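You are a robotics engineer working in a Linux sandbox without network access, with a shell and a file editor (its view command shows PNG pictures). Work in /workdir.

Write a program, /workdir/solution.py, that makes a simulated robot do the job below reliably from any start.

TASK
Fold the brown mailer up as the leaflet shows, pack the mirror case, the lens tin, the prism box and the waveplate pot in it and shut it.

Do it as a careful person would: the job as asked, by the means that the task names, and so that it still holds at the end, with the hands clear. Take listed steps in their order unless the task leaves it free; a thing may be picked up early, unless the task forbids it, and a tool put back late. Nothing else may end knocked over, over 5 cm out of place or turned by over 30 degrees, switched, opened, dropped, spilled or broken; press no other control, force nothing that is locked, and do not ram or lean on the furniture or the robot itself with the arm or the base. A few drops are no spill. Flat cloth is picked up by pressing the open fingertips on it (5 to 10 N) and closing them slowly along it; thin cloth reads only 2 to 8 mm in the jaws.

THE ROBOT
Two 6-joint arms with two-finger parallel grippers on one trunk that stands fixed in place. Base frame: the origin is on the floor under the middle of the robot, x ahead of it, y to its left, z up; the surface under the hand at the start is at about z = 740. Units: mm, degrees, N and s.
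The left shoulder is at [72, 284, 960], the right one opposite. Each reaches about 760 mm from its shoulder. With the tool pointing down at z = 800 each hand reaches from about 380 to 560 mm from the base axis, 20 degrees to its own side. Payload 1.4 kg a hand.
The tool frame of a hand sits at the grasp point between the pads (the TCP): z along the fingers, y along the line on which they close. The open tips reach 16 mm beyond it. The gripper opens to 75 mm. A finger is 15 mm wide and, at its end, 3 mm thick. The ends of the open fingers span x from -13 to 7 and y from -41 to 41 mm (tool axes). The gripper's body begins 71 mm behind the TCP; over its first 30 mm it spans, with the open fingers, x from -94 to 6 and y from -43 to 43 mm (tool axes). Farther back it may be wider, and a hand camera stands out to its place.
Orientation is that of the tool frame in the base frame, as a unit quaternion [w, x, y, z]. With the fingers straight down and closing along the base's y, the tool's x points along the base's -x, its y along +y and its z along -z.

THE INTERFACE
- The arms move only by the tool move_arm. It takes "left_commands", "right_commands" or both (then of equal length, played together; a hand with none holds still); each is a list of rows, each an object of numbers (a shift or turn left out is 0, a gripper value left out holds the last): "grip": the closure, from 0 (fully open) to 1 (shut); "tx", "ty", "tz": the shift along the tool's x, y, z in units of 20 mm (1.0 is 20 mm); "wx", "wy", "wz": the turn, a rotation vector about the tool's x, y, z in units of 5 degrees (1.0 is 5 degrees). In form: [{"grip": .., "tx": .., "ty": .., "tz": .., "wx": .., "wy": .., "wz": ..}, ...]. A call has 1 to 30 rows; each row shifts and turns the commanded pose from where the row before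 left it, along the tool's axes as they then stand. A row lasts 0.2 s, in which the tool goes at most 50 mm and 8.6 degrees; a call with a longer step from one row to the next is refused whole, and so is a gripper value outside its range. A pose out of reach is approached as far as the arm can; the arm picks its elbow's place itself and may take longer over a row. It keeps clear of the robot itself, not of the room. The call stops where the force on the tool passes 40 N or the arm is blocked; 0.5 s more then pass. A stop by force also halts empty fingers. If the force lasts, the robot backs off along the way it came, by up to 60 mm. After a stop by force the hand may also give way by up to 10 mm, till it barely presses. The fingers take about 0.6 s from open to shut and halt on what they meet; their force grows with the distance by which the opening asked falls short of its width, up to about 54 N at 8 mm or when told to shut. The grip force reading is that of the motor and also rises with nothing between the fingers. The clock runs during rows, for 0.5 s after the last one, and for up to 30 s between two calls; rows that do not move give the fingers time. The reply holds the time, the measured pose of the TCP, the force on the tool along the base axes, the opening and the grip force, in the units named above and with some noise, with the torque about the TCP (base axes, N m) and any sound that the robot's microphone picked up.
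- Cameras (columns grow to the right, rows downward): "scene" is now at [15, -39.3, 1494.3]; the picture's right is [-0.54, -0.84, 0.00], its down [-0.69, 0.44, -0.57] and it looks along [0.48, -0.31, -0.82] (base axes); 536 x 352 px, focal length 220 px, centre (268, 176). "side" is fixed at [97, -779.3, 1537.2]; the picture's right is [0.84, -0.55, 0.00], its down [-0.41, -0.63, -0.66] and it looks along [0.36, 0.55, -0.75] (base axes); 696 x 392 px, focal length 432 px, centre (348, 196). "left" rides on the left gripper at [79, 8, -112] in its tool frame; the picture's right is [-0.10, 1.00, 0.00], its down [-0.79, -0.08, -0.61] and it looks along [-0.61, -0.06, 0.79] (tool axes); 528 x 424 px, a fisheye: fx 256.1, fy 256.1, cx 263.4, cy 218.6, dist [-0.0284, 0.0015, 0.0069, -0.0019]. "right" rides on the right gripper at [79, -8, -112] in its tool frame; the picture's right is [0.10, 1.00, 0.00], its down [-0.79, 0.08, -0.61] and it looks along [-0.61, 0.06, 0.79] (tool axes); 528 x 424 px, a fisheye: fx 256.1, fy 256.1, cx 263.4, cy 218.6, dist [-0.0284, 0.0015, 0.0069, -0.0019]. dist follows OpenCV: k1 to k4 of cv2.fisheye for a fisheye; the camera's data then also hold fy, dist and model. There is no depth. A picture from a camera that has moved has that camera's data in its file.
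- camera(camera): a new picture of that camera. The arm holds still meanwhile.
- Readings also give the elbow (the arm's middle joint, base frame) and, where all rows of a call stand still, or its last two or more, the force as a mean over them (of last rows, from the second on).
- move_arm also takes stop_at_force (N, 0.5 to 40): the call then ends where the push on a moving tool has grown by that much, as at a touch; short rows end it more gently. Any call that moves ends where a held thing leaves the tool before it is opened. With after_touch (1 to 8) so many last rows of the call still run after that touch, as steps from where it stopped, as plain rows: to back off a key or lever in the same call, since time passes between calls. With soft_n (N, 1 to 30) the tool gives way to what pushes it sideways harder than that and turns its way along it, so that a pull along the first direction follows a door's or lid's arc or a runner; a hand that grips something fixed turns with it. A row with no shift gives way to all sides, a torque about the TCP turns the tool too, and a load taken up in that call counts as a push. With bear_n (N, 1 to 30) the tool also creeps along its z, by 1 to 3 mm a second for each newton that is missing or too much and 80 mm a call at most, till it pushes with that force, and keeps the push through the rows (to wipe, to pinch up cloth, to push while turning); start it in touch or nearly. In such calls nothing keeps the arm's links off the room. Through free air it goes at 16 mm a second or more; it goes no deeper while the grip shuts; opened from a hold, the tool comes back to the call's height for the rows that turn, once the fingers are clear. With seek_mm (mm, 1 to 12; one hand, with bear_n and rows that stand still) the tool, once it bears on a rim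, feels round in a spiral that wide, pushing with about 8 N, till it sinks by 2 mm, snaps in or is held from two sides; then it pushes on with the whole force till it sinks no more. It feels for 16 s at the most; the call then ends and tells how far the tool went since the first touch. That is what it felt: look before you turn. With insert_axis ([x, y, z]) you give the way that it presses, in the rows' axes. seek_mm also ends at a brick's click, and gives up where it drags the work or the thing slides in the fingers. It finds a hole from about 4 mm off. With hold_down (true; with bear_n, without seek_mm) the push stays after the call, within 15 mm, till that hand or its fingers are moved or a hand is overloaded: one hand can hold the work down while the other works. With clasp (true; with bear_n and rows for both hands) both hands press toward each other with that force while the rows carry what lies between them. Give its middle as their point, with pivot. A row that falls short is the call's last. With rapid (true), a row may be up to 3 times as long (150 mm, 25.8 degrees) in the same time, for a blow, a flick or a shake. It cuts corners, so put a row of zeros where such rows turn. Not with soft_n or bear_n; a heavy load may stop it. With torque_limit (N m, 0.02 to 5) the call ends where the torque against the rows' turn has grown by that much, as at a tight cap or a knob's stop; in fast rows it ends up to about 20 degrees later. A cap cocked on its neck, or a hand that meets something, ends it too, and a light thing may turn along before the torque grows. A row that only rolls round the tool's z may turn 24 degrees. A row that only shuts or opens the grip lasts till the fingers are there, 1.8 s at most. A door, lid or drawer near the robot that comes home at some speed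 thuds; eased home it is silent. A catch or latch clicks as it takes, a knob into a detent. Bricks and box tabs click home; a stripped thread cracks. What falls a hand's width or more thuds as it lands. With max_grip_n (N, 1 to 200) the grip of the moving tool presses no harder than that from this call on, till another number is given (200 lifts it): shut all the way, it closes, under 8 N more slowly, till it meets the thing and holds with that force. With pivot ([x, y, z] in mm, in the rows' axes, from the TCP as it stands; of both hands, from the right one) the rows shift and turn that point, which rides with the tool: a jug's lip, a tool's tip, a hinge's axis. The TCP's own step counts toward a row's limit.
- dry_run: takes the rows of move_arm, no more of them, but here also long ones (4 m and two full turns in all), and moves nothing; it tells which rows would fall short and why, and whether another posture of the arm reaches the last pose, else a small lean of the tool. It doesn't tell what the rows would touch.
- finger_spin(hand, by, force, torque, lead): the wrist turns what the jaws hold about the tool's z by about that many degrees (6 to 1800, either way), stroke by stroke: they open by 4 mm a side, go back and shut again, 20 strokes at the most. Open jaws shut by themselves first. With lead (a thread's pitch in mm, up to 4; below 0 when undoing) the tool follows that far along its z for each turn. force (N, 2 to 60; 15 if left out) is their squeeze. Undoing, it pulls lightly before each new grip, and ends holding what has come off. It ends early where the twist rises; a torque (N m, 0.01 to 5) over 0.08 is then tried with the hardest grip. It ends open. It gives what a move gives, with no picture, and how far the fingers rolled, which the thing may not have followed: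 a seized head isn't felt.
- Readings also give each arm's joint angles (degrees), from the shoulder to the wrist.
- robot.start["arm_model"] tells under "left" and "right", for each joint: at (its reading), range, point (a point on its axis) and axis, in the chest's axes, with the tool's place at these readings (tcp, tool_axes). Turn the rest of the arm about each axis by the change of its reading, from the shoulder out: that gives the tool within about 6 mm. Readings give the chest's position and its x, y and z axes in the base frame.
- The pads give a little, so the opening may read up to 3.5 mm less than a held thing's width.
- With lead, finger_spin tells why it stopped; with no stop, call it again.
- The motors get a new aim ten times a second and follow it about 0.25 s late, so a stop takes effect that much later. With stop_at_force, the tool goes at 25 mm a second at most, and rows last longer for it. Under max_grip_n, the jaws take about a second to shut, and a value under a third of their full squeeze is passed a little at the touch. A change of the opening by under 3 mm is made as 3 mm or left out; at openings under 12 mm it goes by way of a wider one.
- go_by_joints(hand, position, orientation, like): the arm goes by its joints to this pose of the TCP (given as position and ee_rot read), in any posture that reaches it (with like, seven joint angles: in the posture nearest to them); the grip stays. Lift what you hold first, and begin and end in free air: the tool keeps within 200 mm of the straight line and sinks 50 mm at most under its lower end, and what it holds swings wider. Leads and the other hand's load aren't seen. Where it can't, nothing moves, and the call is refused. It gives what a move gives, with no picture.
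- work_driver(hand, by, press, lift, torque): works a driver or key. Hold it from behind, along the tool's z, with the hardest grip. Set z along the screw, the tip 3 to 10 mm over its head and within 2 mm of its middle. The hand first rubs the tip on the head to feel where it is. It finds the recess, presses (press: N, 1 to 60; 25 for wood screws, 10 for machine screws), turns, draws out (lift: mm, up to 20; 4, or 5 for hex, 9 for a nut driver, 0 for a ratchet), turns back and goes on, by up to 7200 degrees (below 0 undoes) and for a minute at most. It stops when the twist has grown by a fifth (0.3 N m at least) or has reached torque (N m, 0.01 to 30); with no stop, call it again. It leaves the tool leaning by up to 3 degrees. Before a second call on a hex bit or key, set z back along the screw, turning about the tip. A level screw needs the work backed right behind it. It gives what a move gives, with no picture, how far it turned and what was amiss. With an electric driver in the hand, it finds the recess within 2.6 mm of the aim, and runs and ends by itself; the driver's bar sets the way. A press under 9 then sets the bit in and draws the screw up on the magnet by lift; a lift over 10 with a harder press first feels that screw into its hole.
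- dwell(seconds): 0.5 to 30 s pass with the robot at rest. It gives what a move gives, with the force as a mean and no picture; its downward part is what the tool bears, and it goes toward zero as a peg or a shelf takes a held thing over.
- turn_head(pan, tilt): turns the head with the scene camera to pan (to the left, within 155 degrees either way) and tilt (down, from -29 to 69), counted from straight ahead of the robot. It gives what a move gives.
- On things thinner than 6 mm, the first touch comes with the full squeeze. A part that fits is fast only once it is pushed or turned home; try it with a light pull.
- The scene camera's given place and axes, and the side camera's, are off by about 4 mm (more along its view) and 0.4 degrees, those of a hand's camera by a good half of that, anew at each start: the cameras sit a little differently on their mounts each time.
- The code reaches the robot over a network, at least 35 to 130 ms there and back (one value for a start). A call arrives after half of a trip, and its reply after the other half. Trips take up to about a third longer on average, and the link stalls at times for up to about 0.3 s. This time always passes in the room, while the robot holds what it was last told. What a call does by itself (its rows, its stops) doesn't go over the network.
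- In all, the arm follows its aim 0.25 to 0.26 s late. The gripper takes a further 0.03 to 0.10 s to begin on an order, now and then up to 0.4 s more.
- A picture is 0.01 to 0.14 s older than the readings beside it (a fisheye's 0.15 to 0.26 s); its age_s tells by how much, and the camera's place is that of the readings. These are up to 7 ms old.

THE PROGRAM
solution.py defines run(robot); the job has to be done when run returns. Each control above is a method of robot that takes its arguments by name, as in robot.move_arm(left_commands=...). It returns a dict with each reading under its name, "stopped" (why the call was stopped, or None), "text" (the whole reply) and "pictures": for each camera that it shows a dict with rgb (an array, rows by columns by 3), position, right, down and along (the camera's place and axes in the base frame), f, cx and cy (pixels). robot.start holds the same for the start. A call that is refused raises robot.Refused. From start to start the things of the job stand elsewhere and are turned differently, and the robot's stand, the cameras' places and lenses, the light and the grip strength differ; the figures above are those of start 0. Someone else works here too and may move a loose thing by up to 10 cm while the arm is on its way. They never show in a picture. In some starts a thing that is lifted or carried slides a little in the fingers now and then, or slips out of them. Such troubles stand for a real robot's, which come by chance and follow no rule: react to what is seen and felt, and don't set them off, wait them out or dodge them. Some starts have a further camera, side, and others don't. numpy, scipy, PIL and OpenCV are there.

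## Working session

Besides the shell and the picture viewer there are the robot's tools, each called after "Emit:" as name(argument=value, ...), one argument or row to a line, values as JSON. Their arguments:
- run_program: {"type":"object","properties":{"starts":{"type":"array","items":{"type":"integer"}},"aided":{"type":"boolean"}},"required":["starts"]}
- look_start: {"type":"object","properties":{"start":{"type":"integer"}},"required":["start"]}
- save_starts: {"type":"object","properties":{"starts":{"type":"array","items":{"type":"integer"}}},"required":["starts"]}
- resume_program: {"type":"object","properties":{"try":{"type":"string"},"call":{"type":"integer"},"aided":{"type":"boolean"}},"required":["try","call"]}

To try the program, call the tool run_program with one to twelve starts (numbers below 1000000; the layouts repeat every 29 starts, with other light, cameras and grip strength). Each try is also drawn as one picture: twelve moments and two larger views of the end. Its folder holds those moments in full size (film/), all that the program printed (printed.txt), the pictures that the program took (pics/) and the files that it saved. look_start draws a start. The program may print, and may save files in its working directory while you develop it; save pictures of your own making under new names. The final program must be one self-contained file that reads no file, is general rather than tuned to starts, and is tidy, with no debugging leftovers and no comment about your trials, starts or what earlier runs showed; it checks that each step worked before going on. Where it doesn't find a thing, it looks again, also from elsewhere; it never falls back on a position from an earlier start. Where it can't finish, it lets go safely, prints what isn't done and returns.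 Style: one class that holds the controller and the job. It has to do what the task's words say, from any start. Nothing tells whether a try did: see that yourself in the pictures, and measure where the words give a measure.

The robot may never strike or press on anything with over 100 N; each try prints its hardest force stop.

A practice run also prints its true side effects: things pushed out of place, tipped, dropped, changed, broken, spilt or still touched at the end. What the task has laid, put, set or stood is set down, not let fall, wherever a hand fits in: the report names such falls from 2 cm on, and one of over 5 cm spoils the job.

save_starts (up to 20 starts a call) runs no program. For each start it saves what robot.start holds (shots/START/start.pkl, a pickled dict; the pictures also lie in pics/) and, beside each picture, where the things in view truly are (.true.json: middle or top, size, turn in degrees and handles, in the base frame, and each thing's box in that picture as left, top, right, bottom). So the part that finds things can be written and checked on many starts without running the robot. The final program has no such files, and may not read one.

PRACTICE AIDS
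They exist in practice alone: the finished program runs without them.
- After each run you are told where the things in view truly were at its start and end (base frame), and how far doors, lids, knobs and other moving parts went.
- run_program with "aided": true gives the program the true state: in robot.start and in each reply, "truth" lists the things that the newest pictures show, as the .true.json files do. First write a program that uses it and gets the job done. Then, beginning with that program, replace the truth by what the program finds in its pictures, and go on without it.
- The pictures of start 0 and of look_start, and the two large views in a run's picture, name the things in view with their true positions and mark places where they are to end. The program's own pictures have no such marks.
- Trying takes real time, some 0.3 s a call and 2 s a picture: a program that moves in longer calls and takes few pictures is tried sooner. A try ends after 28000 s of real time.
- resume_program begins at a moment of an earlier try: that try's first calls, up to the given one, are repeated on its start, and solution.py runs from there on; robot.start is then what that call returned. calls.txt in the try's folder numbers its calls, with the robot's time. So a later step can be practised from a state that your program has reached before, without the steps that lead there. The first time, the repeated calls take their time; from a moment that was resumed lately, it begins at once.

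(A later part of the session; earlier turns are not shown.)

```bash
cd /workdir && wc -l src/* && cat src/a_head.py
```

```text
   297 src/a_head.py
   422 src/b_arm.py
   410 src/c_fold.py
   156 src/d_see.py
   309 src/e_things.py
   238 src/f_job.py
  1832 total
"""Folds a roll-end mailer from its flat blank, packs four things in it and shuts it.

Units are mm, degrees and N. The mailer frame has its origin on the table under the middle
of the mailer's floor, +Y toward the lid, +X to the right of that and +Z up.
"""
import re
from contextlib import suppress
from itertools import product
from types import SimpleNamespace

import cv2
import numpy as np
from scipy.ndimage import gaussian_filter1d
from scipy.optimize import least_squares
from scipy.spatial.transform import Rotation

HANDS = ('left', 'right')
SIDE = {'left': -1, 'right': 1}
OTHER = {'left': 'right', 'right': 'left'}
TRIES = 4                 # how often a step is tried
TABLE = 740.0
CARD = 3.0
TIP = 16.0
WORLD = np.eye(4)
# Boxes round the robot's trunk and the feet of its arms, and the trunk's top edge.
TRUNK = np.array([[(-200, -425, 0), (157, 425, 855)], [(0, 240, 0), (120, 360, 965)], [(0, -360, 0), (120, -240, 965)]])
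TRUNK_EDGE = np.array([165, 0, 895])
MAP_LOW, MAP_SIZE, MAP_STEP = np.array([100., -800.]), (800, 1600), 4.     # the map of the table

JOINTS = [0, 1, 3, 4, 5, 6]                                  # the readings that are real joints
PLAY = np.array([.18, .6, .35, .38, .3, .33])                # how far friction leaves each joint behind
STIFFNESS = np.array([72., 72., 72., 9., 9., 9.]) * 1000     # N mm per radian
FLEX = .11                                                   # what the links add to the motors' give
# Errors of an arm's readings: joint zeros, tilt of its foot, sag of two joints, seat of its camera, shift of its foot.
ERROR_MEAN = np.r_[0, -.2, .5, 0, 0, 0, 0, -.3, .1, .62, np.zeros(9)]
ERROR_SPREAD = np.r_[.6, .7, .6, 4.5, 3, 3.5, .5, .5, .08, .1, 2.5, 2.5, 3., .3, .3, .3, 30, 30, 30]
AHEAD = np.array([0., 5, 98, 77, 90, 0])                     # the posture in which the tool's place reads true

# The mailer's panels: the panel each hangs on, a point of the crease, the crease's axis and the corners.
PANELS = {
    'floor': (None, None, None, [(-108.2, -66.4), (108.2, -66.4), (108.2, 66.4), (-108.2, 66.4)]),
    'front wall': ('floor', (0, -66.4), (-1, 0), [(-104.8, -129), (104.8, -129), (104.8, -66.4), (-104.8, -66.4)]),
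    'back wall': ('floor', (0, 66.4), (1, 0), [(-104.8, 66.4), (104.8, 66.4), (104.8, 129), (-104.8, 129)]),
    'lid': ('back wall', (0, 129), (1, 0), [(-96.6, 129), (96.6, 129), (96.6, 258.6), (-96.6, 258.6)]),
    'tuck flap': ('lid', (0, 258.6), (1, 0), [(-92.3, 258.6), (92.3, 258.6), (91.8, 302), (87, 311), (77, 315.6),
                                              (-77, 315.6), (-87, 311), (-91.8, 302)]),
}
SIDE_PANELS = {
    'front ear': ('front wall', [(104.8, -69.5), (104.8, -127.2), (142, -124.8), (167, -111.3), (167, -69.5)]),
    'back ear': ('back wall', [(104.8, 69.5), (104.8, 127.2), (142, 124.8), (167, 111.3), (167, 69.5)]),
    'outer wall': ('floor', [(108.2, -68), (108.2, 68), (171.2, 68), (171.2, -68)]),
    'wall top': ('outer wall', [(171.2, -63.6), (171.2, 63.6), (178, 63.6), (178, -63.6)]),
    'inner wall': ('wall top', [(178, -63.4), (178, 63.4), (238.8, 60.7), (238.8, -60.7)]),
    'wing': ('lid', [(96.6, 131), (96.6, 252.5), (150.7, 233.5), (150.7, 186.7), (134.8, 158.5), (117, 139.3)]),
}
PANELS.update({f'{hand} {name}': (parent if parent in PANELS else f'{hand} {parent}', (side * corners[0][0], 0),
                                  (0, -side), np.multiply(corners, (side, 1)))
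               for hand, side in SIDE.items() for name, (parent, corners) in SIDE_PANELS.items()})
MIDDLE = (0, 60, 0)       # the middle of the flat blank
# The lies [x, y, yaw] at which the mailer is worked on: sideways, by the hand at its front, and with the lid away.
SIDEWAYS = {'right': np.array([395., -40., -12.]), 'left': np.array([395., 40., 192.])}
UPRIGHT = np.array([380., 0., -90.])
# Views of the flat blank for the left hand: x, y, z, heading, lean ahead and lean outward.
FIRST_VIEWS = [(310, 150, 884, 0, 10, 0), (330, 100, 834, -75, 0, 0), (310, 120, 810, -20, -15, 0),
               (400, 120, 840, -30, 0, 25)]
SECOND_VIEWS = [(330, 60, 830, -75, 0, 0), (370, 170, 820, -15, -5, 40), (400, 20, 860, -90, 0, 25),
                (300, 40, 830, 0, -15, 0)]

# The things: length, width, whether round, colour against the table's, and the size of the white label.
THINGS = {
    'mirror case': (52, 52, False, (.3, .55, 1.1), (41, 41)),
    'lens tin': (48, 48, True, (1.05, 1.05, 1.15), (33, 33)),
    'prism box': (58, 40, False, (1.05, .3, .25), (48, 31)),
    'waveplate pot': (42, 42, True, (1.45, 1.45, 1.45), (28, 28)),
}
HEIGHT = 18.
BROWN = (1.2, .85, .55)   # the card's colour against the table's
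SHADE = 9.                # what changes more slowly than over this length is taken for shade
PITCHES = (15, 25, 0, 35, 45, -15, -28, -36)    # how a hand may lean to shift a thing, the best first
# Where each thing is lowered into the mailer (X, Y), to which Y it is then eased, and the hand's pitch.
SLOTS = {
    'mirror case': (29, 27, 37, 35),
    'lens tin': (-31, 29, 39, 35),
    'prism box': (-33, -23, -17, 19),
    'waveplate pot': (31, -24, -22, 19),
}

# Views of the table for the left hand, when a thing is missing: x, y, z and heading.
SEARCH_VIEWS = [(310, 130, 900, 60), (310, 400, 900, -80), (420, 420, 900, 20), (450, 200, 900, 0)]

# Cut edges of the right half of the flat blank, anticlockwise.
OUTLINE = [
    [(11, -129), (104, -129)],
    [(106, -127.2), (142, -124.8), (167, -111.3), (167, -73)],
    [(180, -63.4), (238.8, -60.7), (238.8, -48)],
    [(238.8, -22), (238.8, 22)],
    [(238.8, 48), (238.8, 60.7), (180, 63.4)],
    [(167, 73), (167, 111.3), (142, 124.8), (115, 126.7)],
    [(117, 139.3), (134.8, 158.5), (150.7, 186.7), (150.7, 233.5), (98, 252)],
    [(92.3, 262), (91.8, 300)],
    [(77, 315.6), (0, 315.6)],
]


def pose(place=(0, 0, 0), axes=np.eye(3)):
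    matrix = np.eye(4)
    matrix[:3, :3], matrix[:3, 3] = axes, place
    return matrix


def turn(x=0., y=0., z=0.):
    """The rotation matrix of a rotation vector in degrees."""
    return cv2.Rodrigues(np.radians(np.array([x, y, z], float)))[0]


def turn_of(axes):
    """The rotation vector, in degrees, of a rotation matrix."""
    return np.degrees(Rotation.from_matrix(axes[:3, :3]).as_rotvec())


def shift(values):
    """The pose of three shifts and a rotation vector."""
    return pose(values[:3], turn(*values[3:]))


def flat(x, y, yaw):
    """The frame of something that lies on the table."""
    return pose((x, y, TABLE), turn(z=yaw))


def yaw_of(frame):
    return np.degrees(np.arctan2(frame[1, 0], frame[0, 0]))


def wrap(angle, period=360):
    return (angle + period / 2) % period - period / 2


def inverse(frame):
    return pose(-frame[:3, :3].T @ frame[:3, 3], frame[:3, :3].T)


def apply(frame, points):
    return np.asarray(points, float) @ frame[:3, :3].T + frame[:3, 3]


def unit(vector):
    vector = np.asarray(vector, float)
    return vector / (np.linalg.norm(vector, axis=-1, keepdims=True) + 1e-12)


def polar(angle):
    return np.array([np.cos(np.radians(angle)), np.sin(np.radians(angle))])


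def lean(heading, x=0., y=0.):
    """Tool axes: fingers down, the gripper's body toward the heading, then leant toward x and y."""
    return turn(-y, x) @ turn(z=heading) @ np.diag([-1., 1., -1.])


def aim(point, axes, force=(0, 0, 0), width=None, finger=0.):
    """A waypoint: a fingertip at a point, pushing with a force. finger is the tip's y on the tool."""
    place = np.asarray(point, float) - axes @ (0, finger, TIP)
    return SimpleNamespace(pose=pose(place, axes), force=np.asarray(force, float), width=width)


def blend(first, second, share):
    """The waypoint part of the way from one waypoint to another."""
    a, b = first.pose, second.pose
    axes = a[:3, :3] @ turn(*share * turn_of(inverse(a) @ b))
    tips = apply(a, (0, 0, TIP)) * (1 - share) + apply(b, (0, 0, TIP)) * share
    return aim(tips, axes, first.force * (1 - share) + second.force * share,
               first.width * (1 - share) + second.width * share)


def swept(hinge, axis, angle, radius, behind=0.):
    """A point on a panel that has turned up about a hinge, or behind it, and the panel's normal there.

    axis is the level direction in which the panel points at an angle of zero.
    """
    (cos, sin), axis, up = polar(angle), np.asarray(axis, float), np.array([0, 0, 1.])
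    along, normal = cos * axis + sin * up, cos * up - sin * axis
    return hinge + radius * along - behind * normal, normal, along


def camera_pose(picture):
    axes = np.array([picture['right'], picture['down'], picture['along']]).T
    return pose(picture['position'], Rotation.from_matrix(axes).as_matrix())


def project(picture, camera, points):
    """The pixels of points, which are given in the same frame as the camera's pose."""
    seen = (points - camera[:3, 3]) @ camera[:3, :3]
    if picture.get('model') == 'fisheye':
        radius = np.hypot(seen[..., 0], seen[..., 1]) + 1e-9
        angle = np.arctan2(radius, seen[..., 2])
        bent = angle * np.polyval([*picture['dist'][::-1], 1], angle ** 2)
        scale = np.where(angle < 1.4, bent / radius, 1e3)
    else:
        scale = 1 / np.maximum(seen[..., 2], 1e-3)
    focal = (picture['f'], picture.get('fy', picture['f']))
    return seen[..., :2] * scale[..., None] * focal + (picture['cx'], picture['cy'])


def top_view(picture, camera, low, size, step, level=TABLE):
    """The picture laid onto a level plane, in square pixels from a low corner on: columns along x, rows along y."""
    x, y = np.meshgrid(*[start + step * np.arange(int(length / step)) for start, length in zip(low, size)])
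    pixels = np.clip(project(picture, camera, np.stack([x, y, np.full(x.shape, level)], -1)), -9, 9999)
    image = cv2.remap(picture['rgb'].astype(np.float32), pixels.astype(np.float32), None, cv2.INTER_CUBIC)
    return np.maximum(image, 0) + 4


def cast(camera, points, level=TABLE):
    """Where a camera sees these points against a level plane."""
    eye = camera[:3, 3]
    return eye[:2] + (points[..., :2] - eye[:2]) * (eye[2] - level) / (eye[2] - points[..., 2:])


def fill(image, corners, value=1):
    """Paints the convex hull of corners given in pixels."""
    cv2.fillConvexPoly(image, cv2.convexHull(np.round(np.multiply(corners, 16)).astype(np.int32)), value, shift=4)


def blur(image, sigma):
    return cv2.GaussianBlur(image.astype(np.float32), (0, 0), sigma)


def grow(mask, radius):
    return cv2.distanceTransform((~mask).astype(np.uint8), cv2.DIST_L2, 5) <= radius


def footprint(name, place=(0, 0, 0), margin=0.):
    """Points round a thing that lies at a place [x, y, yaw]."""
    length, width, is_round = THINGS[name][:3]
    if is_round:
        points = (length / 2 + margin) * polar(np.arange(0, 360, 15)).T
    else:
        points = np.array([(1, 1), (-1, 1), (-1, -1), (1, -1)]) * (length / 2 + margin, width / 2 + margin)
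    return points @ turn(z=place[2])[:2, :2].T + place[:2]


def thing_template(name, yaw, drift, step, ground):
    """How a thing looks in a top view at the level of its top, as logarithms. Its foot lies off by drift."""
    colour, label = THINGS[name][3:]
    size = int(80 / step) | 1
    image = np.full((size * 4, size * 4, 3), ground, np.float32)
    top = footprint(name, (0, 0, yaw))
    label = np.array([(1, 1), (-1, 1), (-1, -1), (1, -1)]) * label / 2 @ turn(z=yaw)[:2, :2].T
    for corners, paint in ((np.r_[top, top + drift], np.minimum(colour, 1.15) * .62), (top, colour),
                           (label, [1.45] * 3), (label * .7, [1.15] * 3)):
        fill(image, corners * 4 / step + size * 2 - .5, np.array(paint, float).tolist())
    image = np.log(blur(cv2.resize(image, (size, size), interpolation=cv2.INTER_AREA), 1))
    return image - blur(image, SHADE / step)


def creases(**values):
    """Values by the names of the panels."""
    return {name.replace('_', ' '): value for name, value in values.items()}


def panel_frames(angles):
    """Where each panel of the flat blank has got to, in the mailer frame, with the creases at these angles."""
    frames = {}
    for name, (parent, crease, axis, _) in PANELS.items():
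        frames[name] = frames.get(parent, WORLD)
        if angles.get(name):
            axes, point = turn(*np.multiply(axis, angles[name])), np.array([*crease, CARD / 2])
            frames[name] = frames[parent] @ pose(point - axes @ point, axes)
    return frames


def panel_corners(angles):
    """The corners of both faces of each panel."""
    return [apply(frame, [(x, y, z) for x, y in PANELS[name][3] for z in (0, CARD)])
            for name, frame in panel_frames(angles).items()]


def panel_distances(angles, points):
    """How far points are from the nearest panel."""
    distances = []
    for name, frame in panel_frames(angles).items():
        local, outline = apply(inverse(frame), points), np.array(PANELS[name][3])
        distances.append(np.linalg.norm(local - np.clip(local, (*outline.min(0), 0), (*outline.max(0), CARD)), axis=-1))
    return np.min(distances, 0)


def outline_points(step=4):
    """Points on the top of the flat blank's cut edges, and the edges' outward normals."""
    points, normals = [], []
    for line in OUTLINE:
        for a, b in zip(np.array(line[:-1], float), np.array(line[1:], float)):
            length, along = np.linalg.norm(b - a), unit(b - a)
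            for distance in np.linspace(3, length - 3, int((length - 6) / step) + 1):
                points.append([*(a + distance * along), CARD])
                normals.append([along[1], -along[0], 0])
    return [np.r_[half, np.multiply(half, (-1, 1, 1))] for half in (points, normals)]
```

```bash
cd /workdir && cat src/c_fold.py
```

```text
    # ------------------------------------------------------------------ holding the mailer

    def assign(self, worker):
        """Mirrors the waypoints for this hand to work on its own side. Gives it and the holding hand."""
        self.side = SIDE[worker]
        return worker, OTHER[worker]

    def hold(self, hand, point, axes, force, **spreads):
        """Pins the mailer to the table with shut fingertips, and looks whether it still lies as it did."""
        for _ in range(3):
            self.swing({hand: aim((*point[:2], 125), axes, width=0)})
            self.move({hand: [aim(np.add(point, (0, 0, 12)), axes)]})
            self.move({hand: [aim(point, axes), aim(point, axes, (0, 0, -force))]}, mm=5)
            before = self.mailer, self.angles
            if self.locate(place=6, **spreads) and abs(self.miss(hand)[2]) < 10:
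                self.mailer, self.angles = before     # measured without the arm's shadow
                return
            self.rise(hand, height=125)
        raise RuntimeError('the mailer cannot be held down')

    def rise(self, *hands, height=110.):
        """Takes the load off the fingertips and lifts them straight up."""
        paths = {}
        for hand in hands:
            tool = self.aimed(hand)
            x, y, z = apply(tool, (0, 0, TIP))
            paths[hand] = [aim((x, y, level), tool[:3, :3]) for level in (z + 3, max(TABLE + height, z + 3))]
        self.move(paths, WORLD)

    def pinching(self, height=35., force=(0, 0, 0), width=0., y=-67.):
        """The waypoint of the hand that holds the mailer by its front wall."""
        return aim((self.grip, y, height), lean(0, -10, -1), force, width)

    def pinch(self, hand, grip):
        """Takes the front wall between the fingers, at an X."""
        self.release()
        self.assign(OTHER[hand])
        self.grip = grip
        for _ in range(3):
            self.locate(back_wall=5, front_wall=3, lid=2)
            self.swing({hand: self.pinching(102, width=44, y=-72)})
            self.move({hand: [self.pinching(width=44)]})
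            self.move({hand: [self.pinching()]}, still=3)
            self.note('pinch', hand)
            self.holder = hand
            if .8 < self.now[hand + '_width'] < 4.5 and abs(self.miss(hand)[2]) < 10:
                return
            self.unpinch()
        raise RuntimeError('the front wall does not come between the fingers')

    def unpinch(self):
        hand, self.holder = self.holder, None
        self.move({hand: [self.pinching()]})
        self.move({hand: [self.pinching(width=30)]}, still=2)
        self.move({hand: [self.pinching(102, width=30)]})

    def release(self):
        hand = self.holder
        if hand:
            self.unpinch()
            self.withdraw(hand)

    def take_hold(self, worker):
        """Pins the mailer by its front wall with the other hand, for this hand to work on its side."""
        holder = OTHER[worker]
        for _ in range(3):
            if not self.lies_at(UPRIGHT + (5, 0, 0), 22, 7):
                self.carry(holder, UPRIGHT + (10, 0, 0))
            elif self.holder == holder:
                return
            self.pinch(holder, -68)
            self.move({holder: [self.pinching(force=(0, 0, -15))]})
            if self.locate(place=4, back_wall=3, front_wall=2):
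                return
        raise RuntimeError('the mailer does not stay where it is held')

    def lies_at(self, goal, mm, degrees):
        return np.hypot(*self.mailer[:2, 3] - goal[:2]) < mm and abs(wrap(goal[2] - yaw_of(self.mailer))) < degrees

    def withdraw(self, hand):
        """Takes a hand that is above the mailer over to its own side."""
        self.swing({hand: aim((SIDE[hand] * self.side * 230, -60, 150), lean(90))})

    def carry(self, hand, goal):
        """Slides the mailer by its front wall to a place [x, y, yaw], and lets go of it."""
        if self.holder != hand:
            self.pinch(hand, -36)
        start = np.r_[self.mailer[:2, 3], yaw_of(self.mailer)]
        change = np.r_[goal[:2] - start[:2], wrap(goal[2] - start[2])]
        mirror = np.diag([self.side, 1., 1., 1.])
        path = [self.in_base(self.pinching(), flat(*start + change * share) @ mirror) for share in np.linspace(0, 1, 9)]
        self.move({hand: path}, WORLD, mm=20, degrees=4, still=1)
        self.mailer = flat(*goal)
        self.release()

    # ------------------------------------------------------------------ folding

    def lift_front_edge(self, worker, holder):
        """Presses a pad against the blank's front edge and lifts all up to the back wall. Tells whether it held."""
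        def holding(pull=0.):
            return aim((-10, 105, 5), lean(0, 0, 25), (0, -pull, -17))

        def lifting(angle, push=0., lift=0., radius=195.4, down=0.):
            point, normal, along = swept((-35, 66.4, 1.5), (0, -1, 0), angle, radius)
            return aim(point, lean(0, 0, angle / 2 - 14), lift * normal - push * along - (0, 0, down), 30, -15)

        self.swing({worker: aim((-35, -150, 70), lean(0, 0, -10), width=30)})
        self.move({worker: [lifting(4, radius=204)]})
        # A first small lift leaves the edge a little off the table, so that the pad sits deeper for the second.
        for angles in ((1, 3, 8), (1, 3, 8, 16, 24, 33)):
            self.move({worker: [lifting(0, radius=201), lifting(0, radius=201, down=4), lifting(0, 4, down=6),
                                lifting(0, 8, down=5)], holder: [holding()] * 3 + [holding(4)]}, mm=4, still=1)
            self.note('edge', worker)
            for angle in angles:
                self.move({worker: [lifting(angle, 8, min(1.8, .3 + angle / 8))]}, mm=3 + angle / 4)
                if self.miss(worker)[1] > 20:
                    self.note('slipped', worker)
                    self.move({worker: [lifting(angle + 8)], holder: [holding()]})
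                    return False
            self.note('lift', worker)
            self.move({worker: [lifting(.7 * angle, 6, 1), lifting(.4 * angle, 4, .5), lifting(.27 * angle, 2),
                                lifting(.27 * angle, radius=203)], holder: [holding(3), holding()]}, mm=12)
        self.move({worker: [lifting(9, radius=220)]})
        return True

    @staticmethod
    def front_wall(angle, radius, slant, push):
        point, normal, _ = swept((35, -66.4, 1.5), (0, -1, 0), angle, radius, 4)
        return aim(point, lean(0, 0, slant), push * normal, 0)

    def loosen_walls(self, worker):
        """Creases the back and front walls a little, so that fingertips fit under both ends of the blank."""
        if self.angles.get('front wall', 0) > 14:
            return
        worker, holder = self.assign(worker)
        self.hold(holder, (-10, 105, 5), lean(0, 0, 25), 17)
        if not any(self.lift_front_edge(worker, holder) for _ in range(4)):
            raise RuntimeError('the front edge slips off the fingertip')
        self.move({worker: [aim((35, y, z), lean(0, 0, -52), width=0)
                            for y, z in ((-160, 35), (-145, 7), (-114, 7))]}, mm=12)
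        self.move({holder: [aim((x, y, z), lean(0, 0, slant), (0, 0, -press)) for x, y, z, slant, press in (
            (-10, 105, 7, 25, 0), (-10, 105, 40, 25, 0), (-45, 10, 40, 10, 0), (-45, 10, 18, 10, 0))]})
        self.move({holder: [aim((-45, 10, 5), lean(0, 0, 10), (0, 0, -press)) for press in (0, 19)]}, mm=5)
        self.note('floor held', holder, worker)
        self.move({worker: [self.front_wall(*row) for row in (
            (30, 50, -55, 3), (50, 50, -53, 4.5), (70, 52, -50, 5))]}, mm=10)
        self.note('hook', worker)
        if np.linalg.norm(self.miss(worker)[1:]) > 14:
            raise RuntimeError('the fingertip is not under the front wall')
        self.move({worker: [self.front_wall(*row) for row in (
            (50, 52, -52, 1.5), (25, 55, -55, 0), (20, 95, -55, 0))]}, mm=15)
        self.rise(holder, height=60)
        self.rise(worker, height=90)

    def fold_back_wall(self, holder):
        """Overfolds the back wall, with the lid on it, so that it springs back to upright."""
        holder, worker = self.assign(holder)

        def pushing(angle, radius, slant, push, inward=0.):
            point, normal, along = swept((0, 66.4, 1.5), (0, 1, 0), angle, radius, 4)
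            return aim(point, lean(0, min(0, angle / 3.5 - 20), slant), push * normal - inward * along, 0)

        self.swing({worker: aim((0, 340, 80), lean(0, -20, 45))})
        self.hold(holder, (-30, -15, 5), lean(0, 0, -38), 17, front_wall=10, back_wall=8)
        self.move({worker: [aim((0, y, z), lean(0, -18, 52)) for y, z in ((335, 25), (330, 11), (303, 11))]}, mm=12)
        self.move({worker: [pushing(*row) for row in (
            (12, 236, 55, .6), (22, 232, 55, 1), (35, 228, 57, 1.2), (50, 215, 60, 1.2), (65, 190, 60, 1.4),
            (75, 130, 55, 1.9), (82, 50, 48, 4), (100, 50, 38, 5), (120, 50, 30, 5), (130, 50, 25, 5, 1))]}, mm=17)
        self.note('BW 130', worker)
        self.move({holder: [aim((-30, y, z), lean(0, 0, slant)) for y, z, slant in (
            (-15, 6, -38), (-25, 22, -40), (-140, 95, -45), (-260, 120, -35))]}, mm=25)
        self.move({worker: [pushing(142, 50, 20, 7, 1.5), pushing(152, 50, 18, 8, 1.5)]}, mm=12)
        self.call('dwell', seconds=20)
        self.note('BW max', worker)
        self.move({worker: [pushing(*row) for row in (
            (140, 50, 20, 4, 1), (120, 50, 30, 2.5, 1), (100, 50, 35, 1), (85, 50, 45, 0), (65, 62, 50, 0))]}, mm=15)
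        self.move({worker: [aim((0, 190, 80), lean(0, 0, 40))]})
        self.note('BW rest')

    def fold_front_wall(self, worker):
        """Overfolds the front wall, so that it springs back to upright."""
        worker, holder = self.assign(worker)
        self.hold(holder, (-50, 8, 5), lean(0, 0, 5), 19, back_wall=3)
        self.swing({worker: aim((35, -165, 70), lean(0, 0, -52), width=0)})
        self.move({worker: [aim((35, y, 9), lean(0, 0, -52)) for y in (-145, -115)]}, mm=20)
        rest = max(20, self.angles['front wall'])
        rows = (35, 52, 3), (60, 52, 5), (90, 53, 5), (120, 54, 5), (150, 54, 8)
        self.move({worker: [self.front_wall(angle, radius, -52, push * np.clip((angle + 10) / rest - 1, 0, 1))
                            for angle, radius, push in rows]}, mm=12)
        self.call('dwell', seconds=20)
        self.note('FW max', worker, holder)
        self.move({worker: [self.front_wall(angle, 54, -52, push) for angle, push in ((130, 3), (100, 1.5), (70, 0))]
                   + [aim((60, -200, 130), lean(0, 0, -35))]}, mm=15)
        self.rise(holder, height=110)
        self.home()
        self.note('FW rest')

    def fold_ears(self, worker):
        """Overfolds the two ears of one side, so that they spring back to square."""
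        def pushing(end, angle, heading, x, y, behind, push=1.5):
            along, normal = polar(angle) * (1, -end), polar(angle)[::-1] * (-1, -end)
            point = (104.8, end * 66.4) + 45 * along - behind * normal
            return aim((*point, 26), lean(heading, x, y), (*push * normal, 0), 0)

        self.take_hold(worker)
        self.swing({worker: aim((215, 60, 110), lean(50, 36, 5), width=0)})
        self.move({worker: [aim((200, 110, 50), lean(50, 36, 5)), pushing(1, -38, 54, 36, 6, 7, 0)]})
        self.move({worker: [pushing(1, *row) for row in (
            (0, 51, 38, 0, 7), (30, 49, 37, 0, 8), (60, 36, 37, -10, 9), (90, 35, 35, -15, 9),
            (125, 20, 24, -20, 8), (148, 16, 22, -26, 7))]}, mm=12)
        self.call('dwell', seconds=10)
        self.note('back ear', worker)
        self.move({worker: [pushing(1, 125, 20, 24, -20, 8, .7), pushing(1, 95, 35, 35, -15, 9, 0),
                            pushing(1, 70, 36, 37, -10, 9, 0), aim((200, -10, 90), lean(35, 25, -10))]}, mm=20)
        self.move({worker: [aim((150, -105, 90), lean(30, 5, -14)), pushing(-1, -38, 30, 5, -14, 8, 0)]})
        self.move({worker: [pushing(-1, *row) for row in (
            (0, 36, 3, -15, 6), (45, 35, 14, -14, 7), (90, 35, 20, 0, 9), (125, 30, 20, 7, 8),
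            (146, 27, 20, 9, 7))]}, mm=12)
        self.call('dwell', seconds=10)
        self.note('front ear', worker)
        self.move({worker: [pushing(-1, 125, 30, 20, 7, 8, .7), pushing(-1, 95, 35, 20, 0, 9, 0),
                            pushing(-1, 70, 35, 18, -5, 9, 0), aim((200, -30, 120), lean(45, 10, 0))]}, mm=20)

    @staticmethod
    def rolling(point, x, y, width=0., force=(0, 0, 0)):
        """A waypoint for the inner fingertip of a hand that straddles a side wall."""
        return aim(point, lean(90, x, y), force, width, width / 2)

    def outer_wall(self, angle, radius, x, y, push):
        point, normal, _ = swept((108.2, -10, 1.5), (1, 0, 0), angle, radius, 4)
        return self.rolling(point, x, y, 0, push * normal)

    def raise_side(self, worker):
        """Tips the mailer up by its front wall, slips a fingertip under a side flap and raises that."""
        holder = OTHER[worker]
        self.take_hold(worker)
        self.swing({worker: self.rolling((275, -22, 70), 52, -5)})
        self.move({holder: [self.pinching(), self.pinching(62, y=-63)],
                   worker: [self.rolling((265, -22, z), 52, -5) for z in (30, 8.5)]}, mm=15, still=1)
        self.move({worker: [self.rolling((233, -22, 8.5), 52, -5)],
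                   holder: [self.pinching(62, (.7, 0, 0), y=-63)]}, mm=12)
        self.note('under', worker, holder)
        self.move({holder: [self.pinching(force=(1.5, 0, 0)), self.pinching(force=(1.5, 0, -16))],
                   worker: [self.outer_wall(12, 122, 52, -5, .8)]}, mm=8)
        self.note('down', worker, holder)
        self.move({worker: [self.outer_wall(*row, 1.3) for row in (
            (25, 120, 50, -5), (45, 117, 42, -10), (70, 110, 30, -15), (88, 105, 20, -20))]}, mm=12)
        self.note('O up', worker)
        self.move({worker: [self.outer_wall(70, 112, 30, -15, .6), self.outer_wall(45, 120, 42, -10, 0),
                            self.rolling((250, 0, 120), 40, 0)]}, mm=20)

    def square_back_wall(self, worker):
        """Nudges the lid forward by its wing till the back wall is upright; friction in the crease keeps it so."""
        def behind(x, y, push=0.):
            return aim((x, y, 112), lean(90, 42, -6), (0, -push, 0), 0)

        self.take_hold(worker)
        self.swing({worker: behind(235, 20)})
        self.move({worker: [behind(215, 60), behind(190, 122), behind(128, 122)]})
        self.move({worker: [behind(128, 70, .5)]}, mm=10, still=3)
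        self.note('nudge', worker)
        self.move({worker: [behind(128, 80), behind(128, 100)]}, mm=4)
        self.move({worker: [behind(200, 100), behind(240, 20)]}, mm=25)

    def roll_side(self, worker):
        """Stands an outer wall up, rolls the inner wall over the ears and pulls its tabs into their slots."""
        def topping(angle, behind, width, push):
            point, normal, _ = swept((108.2, -3, 64.5), (1, 0, 0), angle, 33, behind)
            return self.rolling(point, 20, -20, width, push * normal)

        def lowering(angle, slant, radius, push, margin):
            point, normal, _ = swept((101.4, -3, 64.5), (1, 0, 0), angle, radius, 1.5)
            width = (110 + margin - point[0]) / polar(slant)[0]
            return self.rolling(point, slant, -20, width, (0, 0, push * normal[2]))

        def squeezing(height, pull=0., width=None, x=104.8):
            return aim((x, -3, height), lean(90, 0, -20), (0, 0, -pull), width)

        if worker in self.locked:
            return
        self.take_hold(worker)
        self.clicks = 0
        self.swing({worker: self.rolling((275, -15, 80), 48, -8)})
        self.move({worker: [self.outer_wall(15, 150, 48, -8, 0), self.outer_wall(24, 115, 46, -10, 0)]})
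        self.move({worker: [self.outer_wall(*row) for row in (
            (55, 108, 38, -12, .8), (72, 102, 30, -15, 1.4), (89, 96, 20, -20, 1.8))]}, mm=12)
        self.move({worker: [topping(*row) for row in (
            (100, 4, 0, 3.5), (120, 4, 30, 4), (145, 3.5, 56, 4), (165, 3, 56, 4), (182, 2, 56, 4))]}, mm=6, still=1)
        self.note('T', worker)
        self.move({worker: [lowering(*row) for row in (
            (200, 17, 35, 4, 5), (220, 10, 42, 3, 4), (235, 5, 52, 2, 4), (242, 0, 59, 1, 4))]}, mm=5, still=1)
        self.note('I', worker)
        self.move({worker: [squeezing(14, 0, 24, 98)]}, still=2)
        # The squeeze is mild, as the fingers have to slide down the outer wall while they take the inner one along.
        width = 7.5
        for _ in range(10):
            self.move({worker: [squeezing(17, 0, width)]}, still=6)
            squeeze = self.now[worker + '_finger_force']
            self.note(f'pinch {squeeze}', worker)
            self.move({worker: [squeezing(*row) for row in ((14, 5), (12, 9), (10, 13), (8, 18))]}, mm=1, still=2)
            self.note('drag', worker)
            self.move({worker: [squeezing(13), squeezing(13, 0, 22)]}, still=3)
            if self.clicks > 1:
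                break
            width = np.clip(width + (.6 if squeeze > 24 else -1.1), 3, 9.3)
        self.move({worker: [aim((104.8, -35, 110), lean(90, 0, -20))]})
        if self.clicks:
            self.angles.update({f'{worker} outer wall': 90, f'{worker} wall top': 85, f'{worker} inner wall': 95,
                                'back wall': 89, 'front wall': 90})
            self.locked.append(worker)
        self.withdraw(worker)

    def straighten(self):
        """Brings the box back to the table's middle if it has strayed, and lets go of its front wall."""
        if self.holder or not self.lies_at(UPRIGHT, 16, 5):
            self.carry(self.holder or self.first, UPRIGHT)
            self.locate(lid=4, left_wing=5, right_wing=5)

    def hold_wall(self, holder):
        """Pins the mailer by the top of a side wall, clear of the lid's way."""
        self.hold(holder, (-102.5, -3, 68), lean(90, -30, -5), 24, lid=2)

    def fold_wing(self, worker):
        """Overfolds a wing of the upright lid, so that it springs back to just past square."""
        def pushing(angle, heading, x, y, push, behind=4.):
            cos, sin = polar(angle)
            point = (96.6 + 36 * cos + behind * sin, 68 - 2.5 * push * cos - 36 * sin + behind * cos, 111)
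            return aim(point, lean(heading, x, y), (-push * sin, -push * cos, 0), 0)

        self.straighten()
        worker, holder = self.assign(worker)
        if self.packed:
            self.hold_wall(holder)
        else:
            self.hold(holder, (-42, -24, 5), lean(0, -14, -4), 19, lid=2)
        self.swing({worker: aim((215, 20, 120), lean(65, 45, 0), width=0)})
        self.move({worker: [aim((180, 88, 114), lean(65, 50, 8)), pushing(-20, 65, 50, 10, 0)]})
        self.move({worker: [pushing(*row) for row in (
            (0, 65, 50, 12, 2.5), (30, 65, 50, 14, 4), (60, 60, 50, 12, 4), (90, 55, 48, 5, 4),
            (120, 40, 48, -3, 4), (150, 22, 46, -18, 4), (168, 13, 40, -33, 4.2, 3))]}, mm=8, still=5)
        self.note('wing max', worker)
        self.move({worker: [pushing(150, 22, 46, -18, 2.5), pushing(120, 40, 48, -3, .8), pushing(85, 55, 48, 5, 0),
                            aim((200, -10, 130), lean(60, 40, 0))]}, mm=15)
        self.rise(holder, height=130)
        self.withdraw(holder)

    def fold_tuck(self, worker):
        """Takes the tuck flap by its faces and folds it, while the lid bends back out of the way."""
        def gripping(lid, tuck, width, depth=33., pull=0.):
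            hinge, normal, _ = swept((20, 68, 64.5), (0, 1, 0), 90 + lid, 129.6)
            point = swept(hinge, (0, 1, 0), 90 + lid + tuck, depth)[0]
            return aim(point, turn(lid + tuck) @ lean(180, 45), -pull * normal, width)

        self.straighten()
        worker, holder = self.assign(worker)
        self.hold_wall(holder)
        above = gripping(0, 0, 60, 80)
        self.swing({worker: aim((200, 0, 250), lean(130, 40, 0), width=60)})
        self.move({worker: [above, gripping(0, 0, 60)]})
        self.move({worker: [gripping(0, 0, 0)]}, still=3)
        self.note('tuck grip', worker)
        self.move({worker: [gripping(-.41 * tuck, tuck, 0, pull=3) for tuck in (15, 40, 65, 90, 110)]},
                  mm=10, degrees=4, still=3)
        self.note('tuck max', worker)
        self.move({worker: [gripping(-35, 85, 0, pull=1.5), gripping(-22, 60, 0)]}, mm=10)
        self.move({worker: [gripping(-22, 60, 40)]}, still=2)
        self.move({worker: [gripping(-22, 60, 40, 85), aim((220, 20, 230), lean(130, 40, 0))]})
        self.rise(holder, height=130)
        self.home()

    def shut_lid(self, worker):
        """Draws the lid down with one fingertip, while the other keeps the tuck flap folded till it is inside."""
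        def hooking(lid, inset, out, tilt, width, push=0., behind=1.5, squeeze=0.):
            point, normal, along = swept((0, 68, 64.5), (0, 1, 0), 90 + lid, 129.6 - inset, behind)
            axes = turn(tilt) @ lean(180, out)
            return aim(point - 7 * axes[:, 0], axes, push * normal - squeeze * along, width, -width / 2)

        def spanning(lid, tuck, push, squeeze):
            ahead, below = 42 * polar(tuck)
            rise = np.degrees(np.arcsin(below / 52))
            return hooking(lid, 52 * polar(rise)[0] - ahead, 25, lid - 90 + rise, 52, push, squeeze=squeeze)

        if self.angles['lid'] < 15:
            self.straighten()
        worker, holder = self.assign(worker)
        self.hold_wall(holder)
        self.swing({worker: aim((200, 60, 280), lean(150, 40, 0), width=75)})
        self.move({worker: [hooking(-22, -45, 45, 0, 75, behind=12), hooking(-22, 12, 45, 0, 75, behind=12)]})
        self.guide({worker: [hooking(*row) for row in (
            (-5, 16, 40, 0, 75, 1), (20, 16, 32, -5, 75, 1.8), (46, 15, 27, -12, 75, 1.8), (46, 15, 27, -12, 52, 1.8))]
            + [spanning(*row) for row in (
                (47, 75, 1.5, 2.5), (49, 95, 1.2, 4), (52, 110, 1.2, 5), (62, 112, 1.2, 5), (71, 108, 1.5, 5))]},
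            (0, 1, 1), mm=8, degrees=4)
        for row in ((75, 46, 25, 14, 56, 2.5), (79, 46, 25, 0, 75, 2.8), (87, 46, 25, -5, 75, 4)):
            self.move({worker: [hooking(*row)]}, mm=8, degrees=4)
            self.note('hooking', worker)
        self.rise(worker, holder, height=140)
        self.home(holder)
        self.press_lid(worker)
        self.home(worker)

    def press_lid(self, worker):
        def pressing(y, height, force=0.):
            return aim((0, y, height), lean(150, 15, -5), (0, 0, -force), 0)

        self.swing({worker: pressing(-40, 160)})
        self.move({worker: [pressing(-45, 100, 3), pressing(-50, 68, 5), pressing(-50, 68, 8)]}, mm=8, still=2)
        self.note('pressed', worker)
        self.rise(worker, height=140)
```

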